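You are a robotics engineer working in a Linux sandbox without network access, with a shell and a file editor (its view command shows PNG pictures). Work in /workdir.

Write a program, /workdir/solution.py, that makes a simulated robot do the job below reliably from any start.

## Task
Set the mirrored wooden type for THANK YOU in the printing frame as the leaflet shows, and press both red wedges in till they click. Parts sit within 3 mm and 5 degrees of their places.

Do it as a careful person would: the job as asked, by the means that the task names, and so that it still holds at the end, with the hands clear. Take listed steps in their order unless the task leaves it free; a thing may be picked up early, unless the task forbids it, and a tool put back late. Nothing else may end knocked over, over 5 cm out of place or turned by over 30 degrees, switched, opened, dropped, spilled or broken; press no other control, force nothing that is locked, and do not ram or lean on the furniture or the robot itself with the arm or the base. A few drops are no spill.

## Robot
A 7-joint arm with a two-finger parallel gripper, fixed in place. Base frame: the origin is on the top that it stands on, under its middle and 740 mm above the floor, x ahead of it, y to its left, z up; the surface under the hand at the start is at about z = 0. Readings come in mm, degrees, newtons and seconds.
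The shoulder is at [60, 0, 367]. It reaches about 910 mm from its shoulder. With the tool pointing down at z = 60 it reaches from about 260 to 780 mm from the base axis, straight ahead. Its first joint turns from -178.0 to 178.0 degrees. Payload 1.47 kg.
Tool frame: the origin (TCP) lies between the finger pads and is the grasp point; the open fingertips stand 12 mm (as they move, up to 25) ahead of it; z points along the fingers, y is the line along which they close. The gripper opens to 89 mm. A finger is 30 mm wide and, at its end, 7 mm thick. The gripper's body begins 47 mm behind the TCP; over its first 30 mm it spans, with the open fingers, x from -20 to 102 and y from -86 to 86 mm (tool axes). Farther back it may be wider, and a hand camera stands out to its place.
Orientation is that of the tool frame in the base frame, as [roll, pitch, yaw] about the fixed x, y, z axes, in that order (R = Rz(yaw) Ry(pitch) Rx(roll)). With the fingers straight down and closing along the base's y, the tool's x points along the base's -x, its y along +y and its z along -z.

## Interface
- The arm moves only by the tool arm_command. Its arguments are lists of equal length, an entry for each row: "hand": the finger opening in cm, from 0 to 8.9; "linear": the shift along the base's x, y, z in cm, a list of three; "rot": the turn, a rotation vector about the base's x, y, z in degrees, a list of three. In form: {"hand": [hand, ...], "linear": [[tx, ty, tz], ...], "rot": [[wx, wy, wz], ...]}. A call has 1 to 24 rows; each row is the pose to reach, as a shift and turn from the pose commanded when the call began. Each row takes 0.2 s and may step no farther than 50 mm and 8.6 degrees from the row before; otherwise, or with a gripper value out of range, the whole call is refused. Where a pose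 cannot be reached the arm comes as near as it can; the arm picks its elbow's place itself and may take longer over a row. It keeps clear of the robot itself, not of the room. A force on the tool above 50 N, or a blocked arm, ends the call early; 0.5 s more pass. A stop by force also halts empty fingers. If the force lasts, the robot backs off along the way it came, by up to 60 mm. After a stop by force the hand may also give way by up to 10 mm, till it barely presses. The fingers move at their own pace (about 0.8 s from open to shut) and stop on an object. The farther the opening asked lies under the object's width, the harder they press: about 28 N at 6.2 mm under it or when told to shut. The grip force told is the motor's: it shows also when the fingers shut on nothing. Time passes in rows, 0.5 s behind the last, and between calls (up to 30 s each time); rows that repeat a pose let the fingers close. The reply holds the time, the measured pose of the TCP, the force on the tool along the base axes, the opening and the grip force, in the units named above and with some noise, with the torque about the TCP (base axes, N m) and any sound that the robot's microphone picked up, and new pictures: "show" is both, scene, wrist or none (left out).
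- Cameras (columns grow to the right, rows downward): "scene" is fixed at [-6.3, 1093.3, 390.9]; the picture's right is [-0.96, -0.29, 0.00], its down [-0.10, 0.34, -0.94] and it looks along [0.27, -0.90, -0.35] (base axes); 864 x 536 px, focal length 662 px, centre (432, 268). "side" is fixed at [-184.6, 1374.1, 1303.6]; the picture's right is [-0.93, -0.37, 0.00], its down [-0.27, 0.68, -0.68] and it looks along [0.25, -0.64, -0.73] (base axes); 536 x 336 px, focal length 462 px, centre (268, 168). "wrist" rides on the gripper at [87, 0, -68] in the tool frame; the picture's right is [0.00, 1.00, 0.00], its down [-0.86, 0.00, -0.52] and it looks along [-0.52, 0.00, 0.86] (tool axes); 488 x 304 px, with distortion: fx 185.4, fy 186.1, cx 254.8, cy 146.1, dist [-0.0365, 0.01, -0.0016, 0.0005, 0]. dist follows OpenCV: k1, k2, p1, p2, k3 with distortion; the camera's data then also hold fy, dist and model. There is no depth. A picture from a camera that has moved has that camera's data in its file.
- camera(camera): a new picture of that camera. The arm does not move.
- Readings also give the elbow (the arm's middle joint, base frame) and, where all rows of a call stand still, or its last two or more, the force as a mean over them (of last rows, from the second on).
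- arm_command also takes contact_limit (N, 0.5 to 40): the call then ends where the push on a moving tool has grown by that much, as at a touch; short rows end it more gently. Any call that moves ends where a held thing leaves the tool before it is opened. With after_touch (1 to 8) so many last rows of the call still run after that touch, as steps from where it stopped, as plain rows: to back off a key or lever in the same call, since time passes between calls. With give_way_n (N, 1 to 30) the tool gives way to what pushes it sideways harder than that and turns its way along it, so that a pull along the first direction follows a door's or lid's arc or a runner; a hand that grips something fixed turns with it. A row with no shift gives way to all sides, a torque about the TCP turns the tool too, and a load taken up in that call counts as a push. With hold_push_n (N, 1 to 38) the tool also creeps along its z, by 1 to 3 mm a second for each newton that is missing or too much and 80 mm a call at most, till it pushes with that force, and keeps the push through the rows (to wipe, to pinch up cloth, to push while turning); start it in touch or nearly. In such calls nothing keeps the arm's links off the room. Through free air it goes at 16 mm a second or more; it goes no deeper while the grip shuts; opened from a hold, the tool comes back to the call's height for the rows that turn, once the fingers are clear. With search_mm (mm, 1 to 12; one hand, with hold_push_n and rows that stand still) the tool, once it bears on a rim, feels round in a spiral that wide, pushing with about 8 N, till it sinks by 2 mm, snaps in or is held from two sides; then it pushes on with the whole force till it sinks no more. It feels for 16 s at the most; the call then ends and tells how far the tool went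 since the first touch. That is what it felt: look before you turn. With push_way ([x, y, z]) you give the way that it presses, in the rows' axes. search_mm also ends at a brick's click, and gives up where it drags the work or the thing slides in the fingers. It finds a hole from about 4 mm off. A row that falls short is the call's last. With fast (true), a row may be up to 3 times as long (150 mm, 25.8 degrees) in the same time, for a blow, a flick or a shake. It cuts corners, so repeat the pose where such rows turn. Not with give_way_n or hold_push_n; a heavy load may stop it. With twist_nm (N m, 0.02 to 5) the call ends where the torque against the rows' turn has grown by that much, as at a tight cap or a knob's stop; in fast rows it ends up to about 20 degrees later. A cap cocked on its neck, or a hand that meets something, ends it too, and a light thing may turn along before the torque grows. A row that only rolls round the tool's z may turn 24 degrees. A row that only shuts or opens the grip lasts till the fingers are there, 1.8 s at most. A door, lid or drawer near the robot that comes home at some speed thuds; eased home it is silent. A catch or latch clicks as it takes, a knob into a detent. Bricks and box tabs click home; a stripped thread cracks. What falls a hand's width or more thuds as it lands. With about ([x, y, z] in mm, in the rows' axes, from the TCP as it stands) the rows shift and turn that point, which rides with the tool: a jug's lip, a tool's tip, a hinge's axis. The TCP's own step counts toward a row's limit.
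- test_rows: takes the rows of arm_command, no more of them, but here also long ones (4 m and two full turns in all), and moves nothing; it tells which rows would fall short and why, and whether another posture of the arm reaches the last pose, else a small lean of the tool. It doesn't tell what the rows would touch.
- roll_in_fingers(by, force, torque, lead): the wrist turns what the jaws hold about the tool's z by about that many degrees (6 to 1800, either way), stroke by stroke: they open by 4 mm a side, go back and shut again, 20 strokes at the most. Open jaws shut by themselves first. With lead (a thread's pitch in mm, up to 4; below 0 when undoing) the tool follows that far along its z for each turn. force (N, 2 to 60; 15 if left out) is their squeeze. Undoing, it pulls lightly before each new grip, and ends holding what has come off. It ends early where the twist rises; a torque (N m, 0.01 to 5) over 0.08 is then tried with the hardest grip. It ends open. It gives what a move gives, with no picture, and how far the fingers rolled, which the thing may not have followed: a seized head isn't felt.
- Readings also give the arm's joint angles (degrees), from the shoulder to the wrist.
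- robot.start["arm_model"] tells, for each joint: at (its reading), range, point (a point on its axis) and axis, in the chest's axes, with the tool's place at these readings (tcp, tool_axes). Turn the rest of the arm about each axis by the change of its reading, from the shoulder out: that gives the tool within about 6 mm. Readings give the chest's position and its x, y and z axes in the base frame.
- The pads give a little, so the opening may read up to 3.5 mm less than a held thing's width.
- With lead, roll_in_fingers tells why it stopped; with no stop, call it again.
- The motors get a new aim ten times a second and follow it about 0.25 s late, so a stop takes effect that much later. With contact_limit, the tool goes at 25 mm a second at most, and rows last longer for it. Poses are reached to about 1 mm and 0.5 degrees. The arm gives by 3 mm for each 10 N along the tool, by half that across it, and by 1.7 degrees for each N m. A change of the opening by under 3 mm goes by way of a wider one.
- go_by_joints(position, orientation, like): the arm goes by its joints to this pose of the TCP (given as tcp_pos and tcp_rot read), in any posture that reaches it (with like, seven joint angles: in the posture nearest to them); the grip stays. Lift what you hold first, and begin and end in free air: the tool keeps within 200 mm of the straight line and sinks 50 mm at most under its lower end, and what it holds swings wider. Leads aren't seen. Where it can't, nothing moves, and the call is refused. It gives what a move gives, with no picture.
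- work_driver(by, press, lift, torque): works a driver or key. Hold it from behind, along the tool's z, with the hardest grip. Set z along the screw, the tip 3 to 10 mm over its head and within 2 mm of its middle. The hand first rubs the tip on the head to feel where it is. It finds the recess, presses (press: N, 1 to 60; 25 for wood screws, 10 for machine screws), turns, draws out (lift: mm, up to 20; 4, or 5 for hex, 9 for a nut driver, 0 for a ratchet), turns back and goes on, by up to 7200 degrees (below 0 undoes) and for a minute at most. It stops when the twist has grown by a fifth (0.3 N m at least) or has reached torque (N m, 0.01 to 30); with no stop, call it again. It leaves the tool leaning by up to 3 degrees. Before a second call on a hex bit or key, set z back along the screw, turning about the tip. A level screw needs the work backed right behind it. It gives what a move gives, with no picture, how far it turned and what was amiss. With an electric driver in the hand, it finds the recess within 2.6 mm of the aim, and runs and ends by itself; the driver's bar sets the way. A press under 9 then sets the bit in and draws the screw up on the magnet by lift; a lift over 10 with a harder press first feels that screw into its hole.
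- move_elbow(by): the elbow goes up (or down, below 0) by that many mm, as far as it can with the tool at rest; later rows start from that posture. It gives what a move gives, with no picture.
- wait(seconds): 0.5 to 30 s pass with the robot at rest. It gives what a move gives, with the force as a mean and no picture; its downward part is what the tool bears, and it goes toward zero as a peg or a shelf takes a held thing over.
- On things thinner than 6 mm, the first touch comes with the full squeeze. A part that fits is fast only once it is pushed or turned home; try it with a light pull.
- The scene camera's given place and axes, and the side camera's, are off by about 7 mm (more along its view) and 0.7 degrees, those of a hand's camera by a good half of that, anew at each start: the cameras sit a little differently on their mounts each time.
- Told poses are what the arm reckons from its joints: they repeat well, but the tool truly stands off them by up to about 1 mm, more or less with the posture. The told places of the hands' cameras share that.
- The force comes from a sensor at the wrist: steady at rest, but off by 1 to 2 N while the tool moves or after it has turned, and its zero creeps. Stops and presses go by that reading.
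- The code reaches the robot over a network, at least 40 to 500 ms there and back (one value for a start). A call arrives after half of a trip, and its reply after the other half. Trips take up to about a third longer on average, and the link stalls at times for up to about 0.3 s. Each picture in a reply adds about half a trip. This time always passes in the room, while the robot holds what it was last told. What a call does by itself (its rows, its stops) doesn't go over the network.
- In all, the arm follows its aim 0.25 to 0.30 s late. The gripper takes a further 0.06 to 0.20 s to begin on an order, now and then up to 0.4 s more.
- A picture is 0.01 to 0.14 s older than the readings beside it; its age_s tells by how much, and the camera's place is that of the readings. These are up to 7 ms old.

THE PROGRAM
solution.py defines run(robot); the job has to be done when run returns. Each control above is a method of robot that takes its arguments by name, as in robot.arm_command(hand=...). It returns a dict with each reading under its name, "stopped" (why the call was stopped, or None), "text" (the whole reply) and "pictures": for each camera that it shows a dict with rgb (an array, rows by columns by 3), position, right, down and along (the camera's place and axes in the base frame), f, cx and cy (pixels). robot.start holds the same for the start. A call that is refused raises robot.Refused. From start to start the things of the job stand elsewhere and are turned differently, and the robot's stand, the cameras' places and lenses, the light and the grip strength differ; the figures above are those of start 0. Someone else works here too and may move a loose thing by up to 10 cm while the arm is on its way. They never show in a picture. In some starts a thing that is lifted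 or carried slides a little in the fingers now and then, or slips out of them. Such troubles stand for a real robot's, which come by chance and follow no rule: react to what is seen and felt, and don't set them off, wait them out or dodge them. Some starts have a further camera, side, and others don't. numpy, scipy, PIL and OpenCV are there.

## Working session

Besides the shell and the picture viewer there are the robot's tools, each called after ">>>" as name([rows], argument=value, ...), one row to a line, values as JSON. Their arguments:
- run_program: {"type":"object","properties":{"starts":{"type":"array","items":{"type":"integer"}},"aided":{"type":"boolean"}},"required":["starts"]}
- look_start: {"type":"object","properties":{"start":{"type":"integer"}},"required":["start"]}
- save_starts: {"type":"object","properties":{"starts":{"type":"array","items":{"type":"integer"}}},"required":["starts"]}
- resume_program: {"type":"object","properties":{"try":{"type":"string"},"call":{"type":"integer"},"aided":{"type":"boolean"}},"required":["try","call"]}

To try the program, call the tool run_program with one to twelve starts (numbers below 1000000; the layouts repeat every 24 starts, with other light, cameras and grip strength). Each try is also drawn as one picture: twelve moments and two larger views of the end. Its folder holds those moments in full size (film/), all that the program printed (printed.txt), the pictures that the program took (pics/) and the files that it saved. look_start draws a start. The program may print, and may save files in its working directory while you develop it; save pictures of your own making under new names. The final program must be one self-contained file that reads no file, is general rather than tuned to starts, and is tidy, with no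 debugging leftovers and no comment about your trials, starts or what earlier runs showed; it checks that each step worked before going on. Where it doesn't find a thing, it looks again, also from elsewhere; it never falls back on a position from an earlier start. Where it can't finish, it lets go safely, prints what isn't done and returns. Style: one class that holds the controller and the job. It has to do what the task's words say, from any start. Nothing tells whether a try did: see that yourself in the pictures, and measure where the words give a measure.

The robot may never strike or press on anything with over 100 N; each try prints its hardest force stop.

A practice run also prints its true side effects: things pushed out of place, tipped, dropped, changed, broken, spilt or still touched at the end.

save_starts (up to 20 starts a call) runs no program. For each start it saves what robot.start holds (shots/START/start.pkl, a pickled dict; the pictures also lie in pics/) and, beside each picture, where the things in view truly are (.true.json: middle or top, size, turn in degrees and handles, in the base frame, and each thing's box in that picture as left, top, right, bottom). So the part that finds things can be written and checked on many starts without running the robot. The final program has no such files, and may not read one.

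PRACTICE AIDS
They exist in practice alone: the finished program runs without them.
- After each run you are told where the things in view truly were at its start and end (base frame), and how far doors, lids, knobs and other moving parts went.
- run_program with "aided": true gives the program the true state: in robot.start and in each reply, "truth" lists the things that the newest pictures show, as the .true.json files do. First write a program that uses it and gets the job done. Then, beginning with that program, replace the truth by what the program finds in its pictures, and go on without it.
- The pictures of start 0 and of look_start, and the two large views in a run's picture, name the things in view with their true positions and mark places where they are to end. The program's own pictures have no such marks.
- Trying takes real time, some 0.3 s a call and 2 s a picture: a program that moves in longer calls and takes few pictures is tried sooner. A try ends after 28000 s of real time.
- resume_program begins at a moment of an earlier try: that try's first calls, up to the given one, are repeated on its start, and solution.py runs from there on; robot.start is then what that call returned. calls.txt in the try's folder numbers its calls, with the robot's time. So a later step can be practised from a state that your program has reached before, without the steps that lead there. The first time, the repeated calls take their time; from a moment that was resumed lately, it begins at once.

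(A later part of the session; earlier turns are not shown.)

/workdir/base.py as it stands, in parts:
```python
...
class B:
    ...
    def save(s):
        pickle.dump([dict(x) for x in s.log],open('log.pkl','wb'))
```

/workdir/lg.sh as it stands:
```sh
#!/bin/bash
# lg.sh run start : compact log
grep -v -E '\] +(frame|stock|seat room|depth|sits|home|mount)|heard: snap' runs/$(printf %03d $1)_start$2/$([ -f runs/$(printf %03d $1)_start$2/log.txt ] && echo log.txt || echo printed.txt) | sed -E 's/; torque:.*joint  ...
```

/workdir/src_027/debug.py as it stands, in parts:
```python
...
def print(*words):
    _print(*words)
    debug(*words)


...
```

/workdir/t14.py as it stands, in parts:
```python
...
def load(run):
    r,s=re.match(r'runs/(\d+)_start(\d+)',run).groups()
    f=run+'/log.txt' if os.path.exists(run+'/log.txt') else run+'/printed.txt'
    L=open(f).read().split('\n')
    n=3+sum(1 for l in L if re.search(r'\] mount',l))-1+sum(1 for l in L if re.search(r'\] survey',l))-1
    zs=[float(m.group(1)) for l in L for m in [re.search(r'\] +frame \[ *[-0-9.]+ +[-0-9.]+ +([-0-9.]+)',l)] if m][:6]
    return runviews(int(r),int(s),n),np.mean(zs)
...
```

>>> run_program(starts=[1000,1001,1002,1003,1004,1005,1006,1007,1008,1009,1010,1011])

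```text
start 1000: the program ran to its end; ended at 445 s after 319 calls; force stops 0; side effects: none; picture: runs/028_start1000/film.png
truly, at the start (base frame, mm): letter t block middle [296.0, 586.0, 12.0], turned 8.0 degrees; letter h block middle [189.0, 238.0, 12.0], turned 94.0 degrees; letter a block middle [261.0, 523.0, 12.0], turned -65.0 degrees; letter n block middle [28.0, 438.0, 12.0], turned -82.0 degrees; letter k block middle [137.0, 665.0, 12.0], turned 12.0 degrees; letter y block middle [66.0, 318.0, 12.0], turned -55.0 degrees; letter o block middle [238.0, 777.0, 12.0], turned -51.0 degrees; letter u block middle [303.0, 678.0, 12.0], turned 79.0 degrees; diamond block middle [349.0, 265.0, 12.0], turned 43.0 degrees; locking wedge middle [312.0, 373.0, 11.0], turned 80.0 degrees; locking wedge middle [208.0, 344.0, 11.0], turned -112.0 degrees; printing frame middle [145.0, 480.0, 9.0], turned -90.0 degrees; letter l block middle [150.0, 165.0, 12.0], turned -84.0 degrees
truly, at the end (base frame, mm): letter t block middle [178.0, 404.0, 20.0], turned -90.0 degrees; letter h block middle [179.0, 436.0, 20.0], turned 90.0 degrees; letter a block middle [178.0, 469.0, 20.0], turned -90.0 degrees; letter n block middle [178.0, 504.0, 20.0], turned -90.0 degrees; letter k block middle [178.0, 537.0, 20.0], turned -90.0 degrees; letter y block middle [112.0, 406.0, 20.0], turned -90.0 degrees; letter o block middle [111.0, 441.0, 20.0], turned -90.0 degrees; letter u block middle [111.0, 474.0, 20.0], turned -90.0 degrees; diamond block middle [112.0, 521.0, 20.0], turned 90.0 degrees; locking wedge middle [179.0, 562.0, 19.0], turned 90.0 degrees; locking wedge middle [112.0, 562.0, 19.0], turned -90.0 degrees; printing frame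 middle [145.0, 480.0, 9.0], turned -90.0 degrees; letter e block middle [148.0, 795.0, 12.0], turned -94.0 degrees; printing leaflet middle [494.0, 539.0, 133.0], turned -90.0 degrees; letter l block middle [150.0, 165.0, 12.0], turned -84.0 degrees
THANK YOU is set and both wedges have clicked.

start 1001: the program ran to its end; ended at 443 s after 286 calls; force stops 0; side effects: none; picture: runs/028_start1001/film.png
truly, at the start (base frame, mm): letter t block middle [519.0, 62.0, 12.0], turned -125.0 degrees; letter h block middle [232.0, 8.0, 12.0], turned -143.0 degrees; letter a block middle [530.0, 227.0, 12.0], turned -25.0 degrees; letter n block middle [199.0, 95.0, 12.0], turned -171.0 degrees; letter k block middle [322.0, 366.0, 12.0], turned -95.0 degrees; letter y block middle [407.0, -47.0, 12.0], turned -172.0 degrees; letter o block middle [533.0, 334.0, 12.0], turned 42.0 degrees; letter u block middle [467.0, 281.0, 12.0], turned -102.0 degrees; diamond block middle [434.0, -142.0, 12.0], turned -169.0 degrees; locking wedge middle [588.0, 254.0, 11.0], turned -104.0 degrees; locking wedge middle [451.0, 89.0, 11.0], turned 59.0 degrees; printing frame middle [371.0, 166.0, 9.0], turned -135.0 degrees; letter e block middle [596.0, 387.0, 12.0], turned -139.0 degrees; printing leaflet middle [678.0, 3.0, 133.0], turned -138.0 degrees
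truly, at the end (base frame, mm): letter t block middle [341.0, 89.0, 20.0], turned -135.0 degrees; letter h block middle [364.0, 111.0, 20.0], turned -135.0 degrees; letter a block middle [387.0, 135.0, 20.0], turned -135.0 degrees; letter n block middle [412.0, 159.0, 20.0], turned -135.0 degrees; letter k block middle [435.0, 183.0, 20.0], turned -135.0 degrees; letter y block middle [295.0, 137.0, 20.0], turned -135.0 degrees; letter o block middle [320.0, 162.0, 20.0], turned 45.0 degrees; letter u block middle [344.0, 186.0, 20.0], turned -135.0 degrees; diamond block middle [377.0, 219.0, 20.0], turned -135.0 degrees; locking wedge middle [406.0, 248.0, 19.0], turned 45.0 degrees; locking wedge middle [453.0, 201.0, 19.0], turned 45.0 degrees; printing frame middle [371.0, 166.0, 9.0], turned -135.0 degrees; printing leaflet middle [678.0, 3.0, 133.0], turned -138.0 degrees; letter e block middle [596.0, 387.0, 12.0], turned -139.0 degrees; letter l block middle [152.0, -60.0, 12.0], turned -129.0 degrees
wedge: the piece slipped out of the fingers.
THANK YOU is set and both wedges have clicked.

start 1002: the program ran to its end; ended at 441 s after 286 calls; force stops 0; side effects: none; picture: runs/028_start1002/film.png
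truly, at the start (base frame, mm): letter t block middle [347.0, 665.0, 12.0], turned 26.0 degrees; letter h block middle [437.0, -13.0, 12.0], turned 25.0 degrees; letter a block middle [314.0, 470.0, 12.0], turned 103.0 degrees; letter n block middle [334.0, 45.0, 12.0], turned -63.0 degrees; letter k block middle [222.0, 485.0, 12.0], turned -160.0 degrees; letter y block middle [224.0, 108.0, 12.0], turned 102.0 degrees; letter o block middle [380.0, 594.0, 12.0], turned -53.0 degrees; letter u block middle [386.0, 287.0, 12.0], turned -75.0 degrees; diamond block middle [314.0, -109.0, 12.0], turned 139.0 degrees; locking wedge middle [442.0, 385.0, 11.0], turned 81.0 degrees; locking wedge middle [392.0, 181.0, 11.0], turned -51.0 degrees; printing frame middle [245.0, 280.0, 9.0], turned -90.0 degrees; letter e block middle [248.0, 595.0, 12.0], turned -94.0 degrees
truly, at the end (base frame, mm): letter t block middle [279.0, 204.0, 20.0], turned -90.0 degrees; letter h block middle [279.0, 236.0, 20.0], turned 90.0 degrees; letter a block middle [279.0, 269.0, 20.0], turned -90.0 degrees; letter n block middle [279.0, 304.0, 20.0], turned 90.0 degrees; letter k block middle [279.0, 337.0, 20.0], turned -90.0 degrees; letter y block middle [212.0, 206.0, 20.0], turned -90.0 degrees; letter o block middle [212.0, 241.0, 20.0], turned -90.0 degrees; letter u block middle [212.0, 274.0, 20.0], turned -90.0 degrees; diamond block middle [212.0, 321.0, 20.0], turned -90.0 degrees; locking wedge middle [279.0, 362.0, 19.0], turned 89.0 degrees; locking wedge middle [212.0, 362.0, 19.0], turned -90.0 degrees; printing frame middle [245.0, 280.0, 9.0], turned -90.0 degrees; letter e block middle [248.0, 595.0, 12.0], turned -94.0 degrees; printing leaflet middle [600.0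, 245.0, 133.0], turned -88.0 degrees; letter l block middle [250.0, -35.0, 12.0], turned -84.0 degrees
THANK YOU is set and both wedges have clicked.

start 1003: the program ran to its end; ended at 529 s after 295 calls; force stops 0; side effects: none; picture: runs/028_start1003/film.png
truly, at the start (base frame, mm): letter t block middle [419.0, 255.0, 12.0], turned -162.0 degrees; letter h block middle [336.0, 63.0, 12.0], turned 30.0 degrees; letter a block middle [112.0, 411.0, 12.0], turned -45.0 degrees; letter n block middle [216.0, 58.0, 12.0], turned -93.0 degrees; letter k block middle [412.0, 426.0, 12.0], turned -31.0 degrees; letter y block middle [263.0, 435.0, 12.0], turned 150.0 degrees; letter o block middle [283.0, 714.0, 12.0], turned 147.0 degrees; letter u block middle [320.0, 558.0, 12.0], turned 160.0 degrees; diamond block middle [413.0, -52.0, 12.0], turned 138.0 degrees; locking wedge middle [355.0, 146.0, 11.0], turned -121.0 degrees; locking wedge middle [347.0, 316.0, 11.0], turned 173.0 degrees; printing leaflet middle [567.0, 262.0, 133.0], turned -89.0 degrees; letter l block middle [250.0, -35.0, 12.0], turned -84.0 degrees; printing frame middle [245.0, 280.0, 9.0], turned -90.0 degrees
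truly, at the end (base frame, mm): letter t block middle [279.0, 204.0, 20.0], turned -90.0 degrees; letter h block middle [279.0, 235.0, 20.0], turned 90.0 degrees; letter a block middle [279.0, 269.0, 20.0], turned -90.0 degrees; letter n block middle [279.0, 303.0, 20.0], turned -90.0 degrees; letter k block middle [279.0, 337.0, 20.0], turned -90.0 degrees; letter y block middle [211.0, 206.0, 20.0], turned -90.0 degrees; letter o block middle [212.0, 241.0, 20.0], turned 90.0 degrees; letter u block middle [212.0, 274.0, 20.0], turned -90.0 degrees; diamond block middle [212.0, 321.0, 20.0], turned -90.0 degrees; locking wedge middle [212.0, 362.0, 19.0], turned -90.0 degrees; locking wedge middle [279.0, 362.0, 19.0], turned -90.0 degrees; printing frame middle [245.0, 280.0, 9.0], turned -90.0 degrees; printing leaflet middle [567.0, 262.0, 133.0], turned -89.0 degrees; letter e block middle [248.0, 595.0, 12.0], turned -94.0 degrees; letter l block middle [250.0, -35.0, 12.0], turned -84.0 degrees
Y: the fingers did not close on the piece.
THANK YOU is set and both wedges have clicked.

start 1004: the program ran to its end; ended at 108 s after 86 calls; force stops 0; side effects: none; picture: runs/028_start1004/film.png
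truly, at the start (base frame, mm): letter t block middle [280.0, 326.0, 12.0], turned -157.0 degrees; letter h block middle [807.0, 361.0, 12.0], turned 176.0 degrees; letter a block middle [168.0, 476.0, 12.0], turned 14.0 degrees; letter n block middle [461.0, 379.0, 12.0], turned -164.0 degrees; letter k block middle [340.0, 210.0, 12.0], turned 91.0 degrees; letter y block middle [656.0, 392.0, 12.0], turned 45.0 degrees; letter o block middle [366.0, 306.0, 12.0], turned -1.0 degrees; letter u block middle [123.0, 277.0, 12.0], turned 100.0 degrees; diamond block middle [754.0, 242.0, 12.0], turned -28.0 degrees; locking wedge middle [703.0, 338.0, 11.0], turned 79.0 degrees; locking wedge middle [540.0, 363.0, 11.0], turned -156.0 degrees; letter e block middle [205.0, 248.0, 12.0], turned -4.0 degrees
truly, at the end (base frame, mm): letter t block middle [596.0, 279.0, 20.0], turned 0.0 degrees; letter h block middle [841.0, 411.0, 12.0], turned 177.0 degrees; letter a block middle [168.0, 476.0, 12.0], turned 14.0 degrees; letter n block middle [461.0, 379.0, 12.0], turned -164.0 degrees; letter k block middle [340.0, 210.0, 12.0], turned 91.0 degrees; letter y block middle [656.0, 392.0, 12.0], turned 45.0 degrees; letter o block middle [366.0, 306.0, 12.0], turned -1.0 degrees; letter u block middle [123.0, 277.0, 12.0], turned 100.0 degrees; diamond block middle [754.0, 242.0, 12.0], turned -28.0 degrees; locking wedge middle [703.0, 338.0, 11.0], turned 79.0 degrees; locking wedge middle [540.0, 363.0, 11.0], turned -156.0 degrees; letter l block middle [835.0, 250.0, 12.0], turned 6.0 degrees; printing frame middle [520.0, 245.0, 9.0], turned 0.0 degrees; printing leaflet middle [512.0, 580.0, 133.0], turned -7.0 degrees
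H: the fingers did not close on the piece.
H: no grasp reaches the piece.
H: no grasp reaches the piece.
H: no grasp reaches the piece.
H: no grasp reaches the piece.
H: no grasp reaches the piece.
Not done: H could not be set. Still to set: H, A, N, K, Y, O, U, D, wedge, wedge.

start 1005: the program ran to its end; ended at 363 s after 249 calls; force stops 0; side effects: none; picture: runs/028_start1005/film.png
truly, at the start (base frame, mm): letter t block middle [461.0, -344.0, 12.0], turned 50.0 degrees; letter h block middle [99.0, -288.0, 12.0], turned -161.0 degrees; letter a block middle [557.0, -325.0, 12.0], turned -90.0 degrees; letter n block middle [196.0, -64.0, 12.0], turned 105.0 degrees; letter k block middle [384.0, -83.0, 12.0], turned -174.0 degrees; letter y block middle [173.0, -422.0, 12.0], turned -98.0 degrees; letter o block middle [706.0, -314.0, 12.0], turned 117.0 degrees; letter u block middle [380.0, -401.0, 12.0], turned 161.0 degrees; diamond block middle [14.0, -324.0, 12.0], turned -59.0 degrees; locking wedge middle [64.0, -399.0, 11.0], turned 19.0 degrees; locking wedge middle [264.0, -389.0, 11.0], turned 34.0 degrees; letter e block middle [595.0, -248.0, 12.0], turned 176.0 degrees; printing frame middle [280.0, -245.0, 9.0], turned -180.0 degrees
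truly, at the end (base frame, mm): letter t block middle [204.0, -278.0, 20.0], turned -180.0 degrees; letter h block middle [236.0, -279.0, 20.0], turned 0.0 degrees; letter a block middle [269.0, -279.0, 20.0], turned -180.0 degrees; letter n block middle [304.0, -278.0, 20.0], turned -180.0 degrees; letter k block middle [337.0, -279.0, 20.0], turned -180.0 degrees; letter y block middle [206.0, -212.0, 20.0], turned -180.0 degrees; letter o block middle [241.0, -212.0, 20.0], turned -180.0 degrees; letter u block middle [274.0, -212.0, 20.0], turned -180.0 degrees; diamond block middle [321.0, -212.0, 20.0], turned 0.0 degrees; locking wedge middle [362.0, -211.0, 19.0], turned 0.0 degrees; locking wedge middle [362.0, -278.0, 19.0], turned 0.0 degrees; printing frame middle [280.0, -245.0, 9.0], turned -180.0 degrees; letter e block middle [595.0, -248.0, 12.0], turned 176.0 degrees; printing leaflet middle [230.0, -586.0, 133.0], turned 174.0 degrees; letter l block middle [-35.0, -250.0, 12.0], turned -174.0 degrees
THANK YOU is set and both wedges have clicked.

start 1006: the program ran to its end; ended at 449 s after 270 calls; force stops 0; side effects: none; picture: runs/028_start1006/film.png
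truly, at the start (base frame, mm): letter t block middle [175.0, 363.0, 12.0], turned 81.0 degrees; letter h block middle [461.0, 282.0, 12.0], turned -63.0 degrees; letter a block middle [342.0, 115.0, 12.0], turned 111.0 degrees; letter n block middle [682.0, 9.0, 12.0], turned 29.0 degrees; letter k block middle [337.0, 216.0, 12.0], turned -140.0 degrees; letter y block middle [653.0, 337.0, 12.0], turned 72.0 degrees; letter o block middle [428.0, 33.0, 12.0], turned -165.0 degrees; letter u block middle [342.0, 317.0, 12.0], turned 39.0 degrees; diamond block middle [549.0, 291.0, 12.0], turned 109.0 degrees; locking wedge middle [239.0, 294.0, 11.0], turned -164.0 degrees; locking wedge middle [725.0, 279.0, 11.0], turned -67.0 degrees; printing frame middle [520.0, 145.0, 9.0], turned 0.0 degrees; letter e block middle [205.0, 148.0, 12.0], turned -4.0 degrees
truly, at the end (base frame, mm): letter t block middle [596.0, 178.0, 20.0], turned 0.0 degrees; letter h block middle [564.0, 178.0, 20.0], turned 0.0 degrees; letter a block middle [531.0, 178.0, 20.0], turned 0.0 degrees; letter n block middle [496.0, 178.0, 20.0], turned 0.0 degrees; letter k block middle [463.0, 179.0, 20.0], turned 0.0 degrees; letter y block middle [593.0, 111.0, 20.0], turned 0.0 degrees; letter o block middle [558.0, 111.0, 20.0], turned 180.0 degrees; letter u block middle [525.0, 111.0, 20.0], turned 0.0 degrees; diamond block middle [478.0, 111.0, 20.0], turned 180.0 degrees; locking wedge middle [438.0, 111.0, 19.0], turned 180.0 degrees; locking wedge middle [438.0, 178.0, 19.0], turned -180.0 degrees; printing frame middle [520.0, 145.0, 9.0], turned 0.0 degrees; letter l block middle [835.0, 150.0, 12.0], turned 6.0 degrees; printing leaflet middle [437.0, 497.0, 133.0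], turned 0.0 degrees; letter e block middle [205.0, 148.0, 12.0], turned -4.0 degrees
THANK YOU is set and both wedges have clicked.

start 1007: the program ran to its end; ended at 375 s after 232 calls; force stops 0; side effects: none; picture: runs/028_start1007/film.png
truly, at the start (base frame, mm): letter t block middle [418.0, 235.0, 12.0], turned -140.0 degrees; letter h block middle [522.0, -79.0, 12.0], turned 24.0 degrees; letter a block middle [697.0, 125.0, 12.0], turned -30.0 degrees; letter n block middle [228.0, -64.0, 12.0], turned -103.0 degrees; letter k block middle [592.0, 109.0, 12.0], turned 125.0 degrees; letter y block middle [307.0, -159.0, 12.0], turned 149.0 degrees; letter o block middle [698.0, 224.0, 12.0], turned 76.0 degrees; letter u block middle [481.0, 125.0, 12.0], turned -53.0 degrees; diamond block middle [181.0, -288.0, 12.0], turned -86.0 degrees; locking wedge middle [592.0, 29.0, 11.0], turned -102.0 degrees; locking wedge middle [365.0, -209.0, 11.0], turned 35.0 degrees; printing frame middle [371.0, 25.0, 9.0], turned -135.0 degrees; letter e block middle [596.0, 245.0, 12.0], turned -139.0 degrees; printing leaflet middle [608.0, -207.0, 133.0], turned -138.0 degrees
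truly, at the end (base frame, mm): letter t block middle [341.0, -53.0, 20.0], turned -135.0 degrees; letter h block middle [364.0, -30.0, 20.0], turned 45.0 degrees; letter a block middle [387.0, -7.0, 20.0], turned -135.0 degrees; letter n block middle [411.0, 18.0, 20.0], turned -135.0 degrees; letter k block middle [435.0, 42.0, 20.0], turned -135.0 degrees; letter y block middle [295.0, -4.0, 20.0], turned -135.0 degrees; letter o block middle [320.0, 21.0, 20.0], turned 45.0 degrees; letter u block middle [344.0, 44.0, 20.0], turned -135.0 degrees; diamond block middle [377.0, 78.0, 20.0], turned 45.0 degrees; locking wedge middle [453.0, 59.0, 19.0], turned -135.0 degrees; locking wedge middle [406.0, 107.0, 19.0], turned 45.0 degrees; printing frame middle [371.0, 25.0, 9.0], turned -135.0 degrees; printing leaflet middle [608.0, -207.0, 133.0], turned -138.0 degrees; letter e block middle [596.0, 245.0, 12.0], turned -139.0 degrees; letter l block middle [152.0, -202.0, 12.0], turned -129.0 degrees
THANK YOU is set and both wedges have clicked.

start 1008: the program ran to its end; ended at 382 s after 254 calls; force stops 0; side effects: none; picture: runs/028_start1008/film.png
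truly, at the start (base frame, mm): letter t block middle [270.0, 619.0, 12.0], turned 126.0 degrees; letter h block middle [329.0, 436.0, 12.0], turned -167.0 degrees; letter a block middle [348.0, 523.0, 12.0], turned -141.0 degrees; letter n block middle [272.0, 150.0, 12.0], turned 24.0 degrees; letter k block middle [45.0, 602.0, 12.0], turned -108.0 degrees; letter y block middle [169.0, -45.0, 12.0], turned -3.0 degrees; letter o block middle [240.0, 535.0, 12.0], turned 65.0 degrees; letter u block middle [351.0, 606.0, 12.0], turned -13.0 degrees; diamond block middle [398.0, 67.0, 12.0], turned -111.0 degrees; locking wedge middle [294.0, 76.0, 11.0], turned -39.0 degrees; locking wedge middle [66.0, 513.0, 11.0], turned -113.0 degrees; printing leaflet middle [537.0, 363.0, 133.0], turned -95.0 degrees; printing frame middle [195.0, 330.0, 9.0], turned -90.0 degrees
truly, at the end (base frame, mm): letter t block middle [229.0, 254.0, 20.0], turned -90.0 degrees; letter h block middle [229.0, 286.0, 20.0], turned -90.0 degrees; letter a block middle [228.0, 319.0, 20.0], turned -90.0 degrees; letter n block middle [228.0, 354.0, 20.0], turned 90.0 degrees; letter k block middle [228.0, 387.0, 20.0], turned -90.0 degrees; letter y block middle [162.0, 256.0, 20.0], turned -90.0 degrees; letter o block middle [162.0, 291.0, 20.0], turned 90.0 degrees; letter u block middle [162.0, 324.0, 20.0], turned -90.0 degrees; diamond block middle [162.0, 371.0, 20.0], turned -90.0 degrees; locking wedge middle [162.0, 412.0, 19.0], turned 90.0 degrees; locking wedge middle [229.0, 412.0, 19.0], turned -90.0 degrees; printing frame middle [195.0, 330.0, 9.0], turned -90.0 degrees; printing leaflet middle [537.0, 363.0, 133.0], turned -95.0 degrees; letter e block middle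 [198.0, 645.0, 12.0], turned -94.0 degrees; letter l block middle [200.0, 15.0, 12.0], turned -84.0 degrees
THANK YOU is set and both wedges have clicked.

start 1009: the program ran to its end; ended at 401 s after 264 calls; force stops 0; side effects: none; picture: runs/028_start1009/film.png
truly, at the start (base frame, mm): letter t block middle [610.0, 304.0, 12.0], turned -18.0 degrees; letter h block middle [597.0, 210.0, 12.0], turned 36.0 degrees; letter a block middle [147.0, 528.0, 12.0], turned -160.0 degrees; letter n block middle [449.0, 369.0, 12.0], turned 134.0 degrees; letter k block middle [273.0, 319.0, 12.0], turned 27.0 degrees; letter y block middle [719.0, 398.0, 12.0], turned -47.0 degrees; letter o block middle [141.0, 340.0, 12.0], turned 127.0 degrees; letter u block middle [316.0, 81.0, 12.0], turned 152.0 degrees; diamond block middle [703.0, 314.0, 12.0], turned -9.0 degrees; locking wedge middle [555.0, 418.0, 11.0], turned -10.0 degrees; locking wedge middle [357.0, 361.0, 11.0], turned -18.0 degrees; printing frame middle [420.0, 245.0, 9.0], turned 0.0 degrees; printing leaflet middle [500.0, 580.0, 133.0], turned -1.0 degrees; letter l block middle [735.0, 250.0, 12.0], turned 6.0 degrees
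truly, at the end (base frame, mm): letter t block middle [496.0, 279.0, 20.0], turned 0.0 degrees; letter h block middle [464.0, 279.0, 20.0], turned 0.0 degrees; letter a block middle [431.0, 278.0, 20.0], turned 0.0 degrees; letter n block middle [396.0, 278.0, 20.0], turned 180.0 degrees; letter k block middle [363.0, 278.0, 20.0], turned 0.0 degrees; letter y block middle [494.0, 212.0, 20.0], turned 0.0 degrees; letter o block middle [459.0, 212.0, 20.0], turned 0.0 degrees; letter u block middle [426.0, 212.0, 20.0], turned 0.0 degrees; diamond block middle [378.0, 212.0, 20.0], turned 0.0 degrees; locking wedge middle [338.0, 278.0, 19.0], turned 0.0 degrees; locking wedge middle [338.0, 211.0, 19.0], turned 0.0 degrees; printing frame middle [420.0, 245.0, 9.0], turned 0.0 degrees; letter l block middle [735.0, 250.0, 12.0], turned 6.0 degrees; printing leaflet middle [500.0, 580.0, 133.0], turned -1.0 degrees; letter e block middle [105.0, 248.0, 12.0], turned -4.0 degrees
THANK YOU is set and both wedges have clicked.

start 1010: the program ran to its end; ended at 374 s after 261 calls; force stops 0; side effects: none; picture: runs/028_start1010/film.png
truly, at the start (base frame, mm): letter t block middle [136.0, 787.0, 12.0], turned -108.0 degrees; letter h block middle [422.0, 129.0, 12.0], turned 65.0 degrees; letter a block middle [273.0, 616.0, 12.0], turned 118.0 degrees; letter n block middle [311.0, 440.0, 12.0], turned -86.0 degrees; letter k block middle [-14.0, 526.0, 12.0], turned -102.0 degrees; letter y block middle [221.0, 106.0, 12.0], turned 28.0 degrees; letter o block middle [165.0, 575.0, 12.0], turned -176.0 degrees; letter u block middle [-15.0, 681.0, 12.0], turned -29.0 degrees; diamond block middle [288.0, 299.0, 12.0], turned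 -21.0 degrees; locking wedge middle [251.0, 548.0, 11.0], turned -161.0 degrees; locking wedge middle [51.0, 523.0, 11.0], turned 60.0 degrees; printing frame middle [145.0, 380.0, 9.0], turned -90.0 degrees; letter e block middle [148.0, 695.0, 12.0], turned -94.0 degrees
truly, at the end (base frame, mm): letter t block middle [179.0, 304.0, 20.0], turned -90.0 degrees; letter h block middle [178.0, 336.0, 20.0], turned 90.0 degrees; letter a block middle [179.0, 369.0, 20.0], turned -90.0 degrees; letter n block middle [179.0, 404.0, 20.0], turned -90.0 degrees; letter k block middle [178.0, 437.0, 20.0], turned -90.0 degrees; letter y block middle [112.0, 306.0, 20.0], turned -90.0 degrees; letter o block middle [112.0, 341.0, 20.0], turned -90.0 degrees; letter u block middle [112.0, 374.0, 20.0], turned -90.0 degrees; diamond block middle [112.0, 421.0, 20.0], turned 90.0 degrees; locking wedge middle [112.0, 462.0, 19.0], turned 90.0 degrees; locking wedge middle [179.0, 462.0, 19.0], turned 90.0 degrees; printing frame middle [145.0, 380.0, 9.0], turned -90.0 degrees; letter e block middle [148.0, 695.0, 12.0], turned -94.0 degrees; printing leaflet middle [494.0, 477.0, 133.0], turned -87.0 degrees; letter l block middle [150.0, 65.0, 12.0], turned -84.0 degrees
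THANK YOU is set and both wedges have clicked.

start 1011: the program ran to its end; ended at 515 s after 357 calls; force stops 0; side effects: none; picture: runs/028_start1011/film.png
truly, at the start (base frame, mm): letter t block middle [219.0, 661.0, 12.0], turned 105.0 degrees; letter h block middle [246.0, 399.0, 12.0], turned -136.0 degrees; letter a block middle [193.0, 594.0, 12.0], turned -66.0 degrees; letter n block middle [-16.0, 514.0, 12.0], turned -70.0 degrees; letter k block middle [75.0, 602.0, 12.0], turned 75.0 degrees; letter y block middle [244.0, 143.0, 12.0], turned -176.0 degrees; letter o block middle [289.0, 722.0, 12.0], turned -91.0 degrees; letter u block middle [237.0, 470.0, 12.0], turned -162.0 degrees; diamond block middle [134.0, 251.0, 12.0], turned -73.0 degrees; locking wedge middle [250.0, 309.0, 11.0], turned 104.0 degrees; locking wedge middle [199.0, 255.0, 11.0], turned 155.0 degrees; printing frame middle [95.0, 430.0, 9.0], turned -90.0 degrees
truly, at the end (base frame, mm): letter t block middle [129.0, 354.0, 20.0], turned -90.0 degrees; letter h block middle [128.0, 386.0, 20.0], turned -90.0 degrees; letter a block middle [129.0, 419.0, 20.0], turned -90.0 degrees; letter n block middle [129.0, 454.0, 20.0], turned -90.0 degrees; letter k block middle [129.0, 487.0, 20.0], turned -90.0 degrees; letter y block middle [62.0, 356.0, 20.0], turned -90.0 degrees; letter o block middle [62.0, 391.0, 20.0], turned -90.0 degrees; letter u block middle [62.0, 424.0, 20.0], turned -90.0 degrees; diamond block middle [62.0, 471.0, 20.0], turned -90.0 degrees; locking wedge middle [129.0, 512.0, 19.0], turned 90.0 degrees; locking wedge middle [62.0, 512.0, 19.0], turned -90.0 degrees; printing frame middle [95.0, 430.0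, 9.0], turned -90.0 degrees; printing leaflet middle [413.0, 427.0, 133.0], turned -87.0 degrees; letter e block middle [98.0, 745.0, 12.0], turned -94.0 degrees; letter l block middle [100.0, 115.0, 12.0], turned -84.0 degrees
T: the fingers did not close on the piece.
T: the piece slipped out of the fingers.
O: the piece slipped out of the fingers.
U: the piece slipped out of the fingers.
THANK YOU is set and both wedges have clicked.
```

```bash
cd /workdir; ls runs/028_start1004/pics | grep png | tr '\n' ' '; python3 - <<'EOF'
import pickle,numpy as np,glob
from PIL import Image
d=pickle.load(open('shots/0/start.pkl','rb'))
m=d['arm_model']
J=m['joints'] if 'joints' in m else m
print(m)
fs=sorted(glob.glob('runs/028_start1004/pics/*_wrist.png'))[8:14]
W=Image.new('RGB',(488*3,608))
for i,f in enumerate(fs): W.paste(Image.open(f),((i%3)*488,(i//3)*304))
W.save('v/a.png'); print(fs)
EOF
```

```text
000_scene.png 000_side.png 000_wrist.png 004_wrist.png 008_wrist.png 011_wrist.png 015_wrist.png 022_wrist.png 026_wrist.png 036_wrist.png 044_wrist.png 052_wrist.png 058_wrist.png 067_wrist.png 069_wrist.png 073_wrist.png 075_wrist.png 078_wrist.png 081_wrist.png 085_wrist.png 087_wrist.png 090_wrist.png 093_wrist.png 096_wrist.png 099_wrist.png 103_wrist.png {'at': [76.65, -15.43, 6.29, 146.16, 1.8, 49.07, -98.51], 'range': [[-175.0, 175.0], [-116.0, 118.0], [-175.0, 175.0], [-3.0, 181.0], [-175.0, 175.0], [-95.0, 178.0], [-175.0, 175.0]], 'point': [[60.0, 0.0, 0.0], [60.0, 0.0, 0.0], [42.0, -75.9, 282.5], [48.0, -25.6, 296.4], [92.1, 281.2, 131.2], [92.1, 281.2, 131.2], [103.8, 356.5, 34.4]], 'axis': [[0.0, 0.0, 1.0], [-0.973, 0.2309, 0.0], [-0.0615, -0.2589, 0.9639], [-0.9915, 0.1267, -0.0292], [0.1149, 0.7483, -0.6533], [-0.9891, 0.1471, -0.0054], [0.0057, 0.0016, -1.0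]], 'slides': [False, False, False, False, False, False, False], 'tcp': [104.7, 356.7, -115.4], 'tool_axes': [[-1.0, -0.0009, -0.0057], [-0.0009, 1.0, 0.0016], [0.0057, 0.0016, -1.0]]}
['runs/028_start1004/pics/044_wrist.png', 'runs/028_start1004/pics/052_wrist.png', 'runs/028_start1004/pics/058_wrist.png', 'runs/028_start1004/pics/067_wrist.png', 'runs/028_start1004/pics/069_wrist.png', 'runs/028_start1004/pics/073_wrist.png']
```

View /workdir/v/a.png

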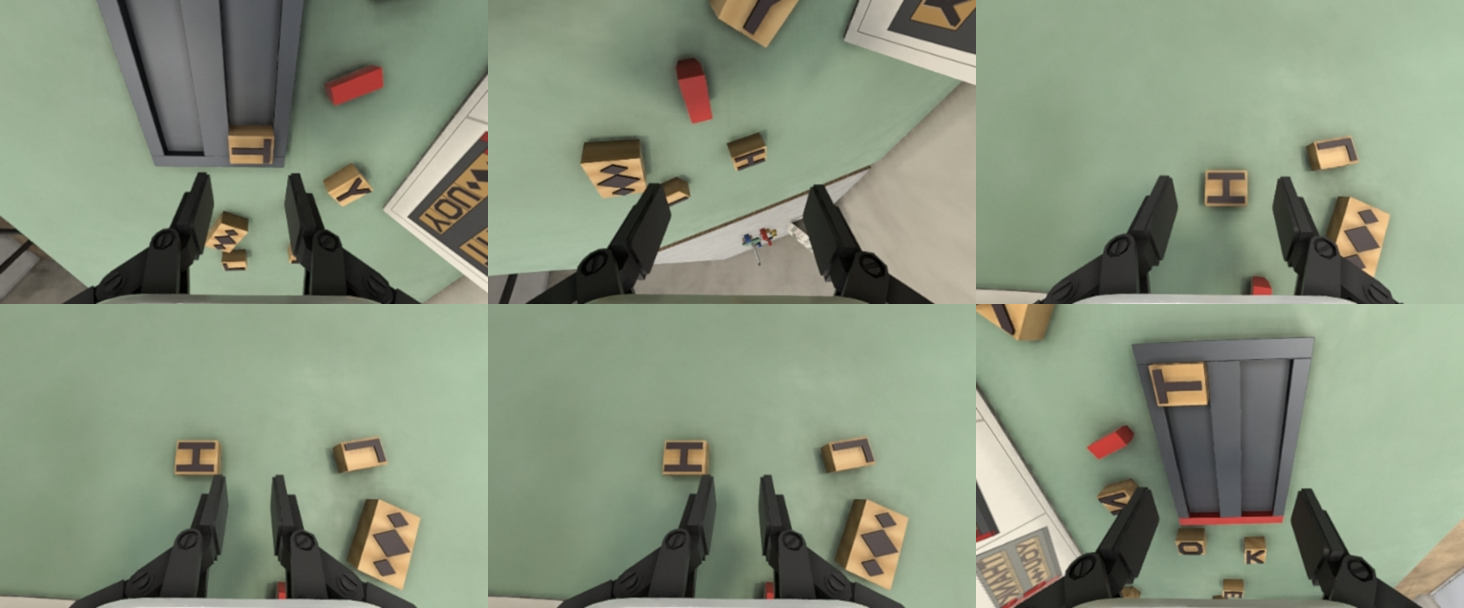

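```bash
cd /workdir && md5sum solution.py final_a.py && wc -l solution.py && ls && ./lg.sh 028 1004 200 | tail -40
```

```text
089654152ba660e0a8b3951dd4e085e7  solution.py
089654152ba660e0a8b3951dd4e085e7  final_a.py
1530 solution.py
__pycache__
base.py
build.sh
cal0.py
e1.py
e2.py
ex.py
final_a.py
geo.py
gl.py
lay.py
lg.sh
mont.py
old_explore.py
pics
probe.py
runs
shots
solution.py
src
src_010
src_012
src_016
src_018
src_020
src_027
start0
sub.py
t1.py
t10.py
t11.py
t12.py
t13.py
t14.py
t15.py
t16.py
t17.py
t18.py
t19.py
t2.py
t20.py
t3.py
t30.py
t31.py
t32.py
t33.py
t34.py
t4.py
t5.py
t6.py
t7.py
t8.py
t9.py
tex.py
tplan.py
tv.py
v./lg.sh: line 3: printf: 028: invalid octal number
./lg.sh: line 3: printf: 028: invalid octal number
grep: runs/002_start1004/printed.txt: No such file or directory
```

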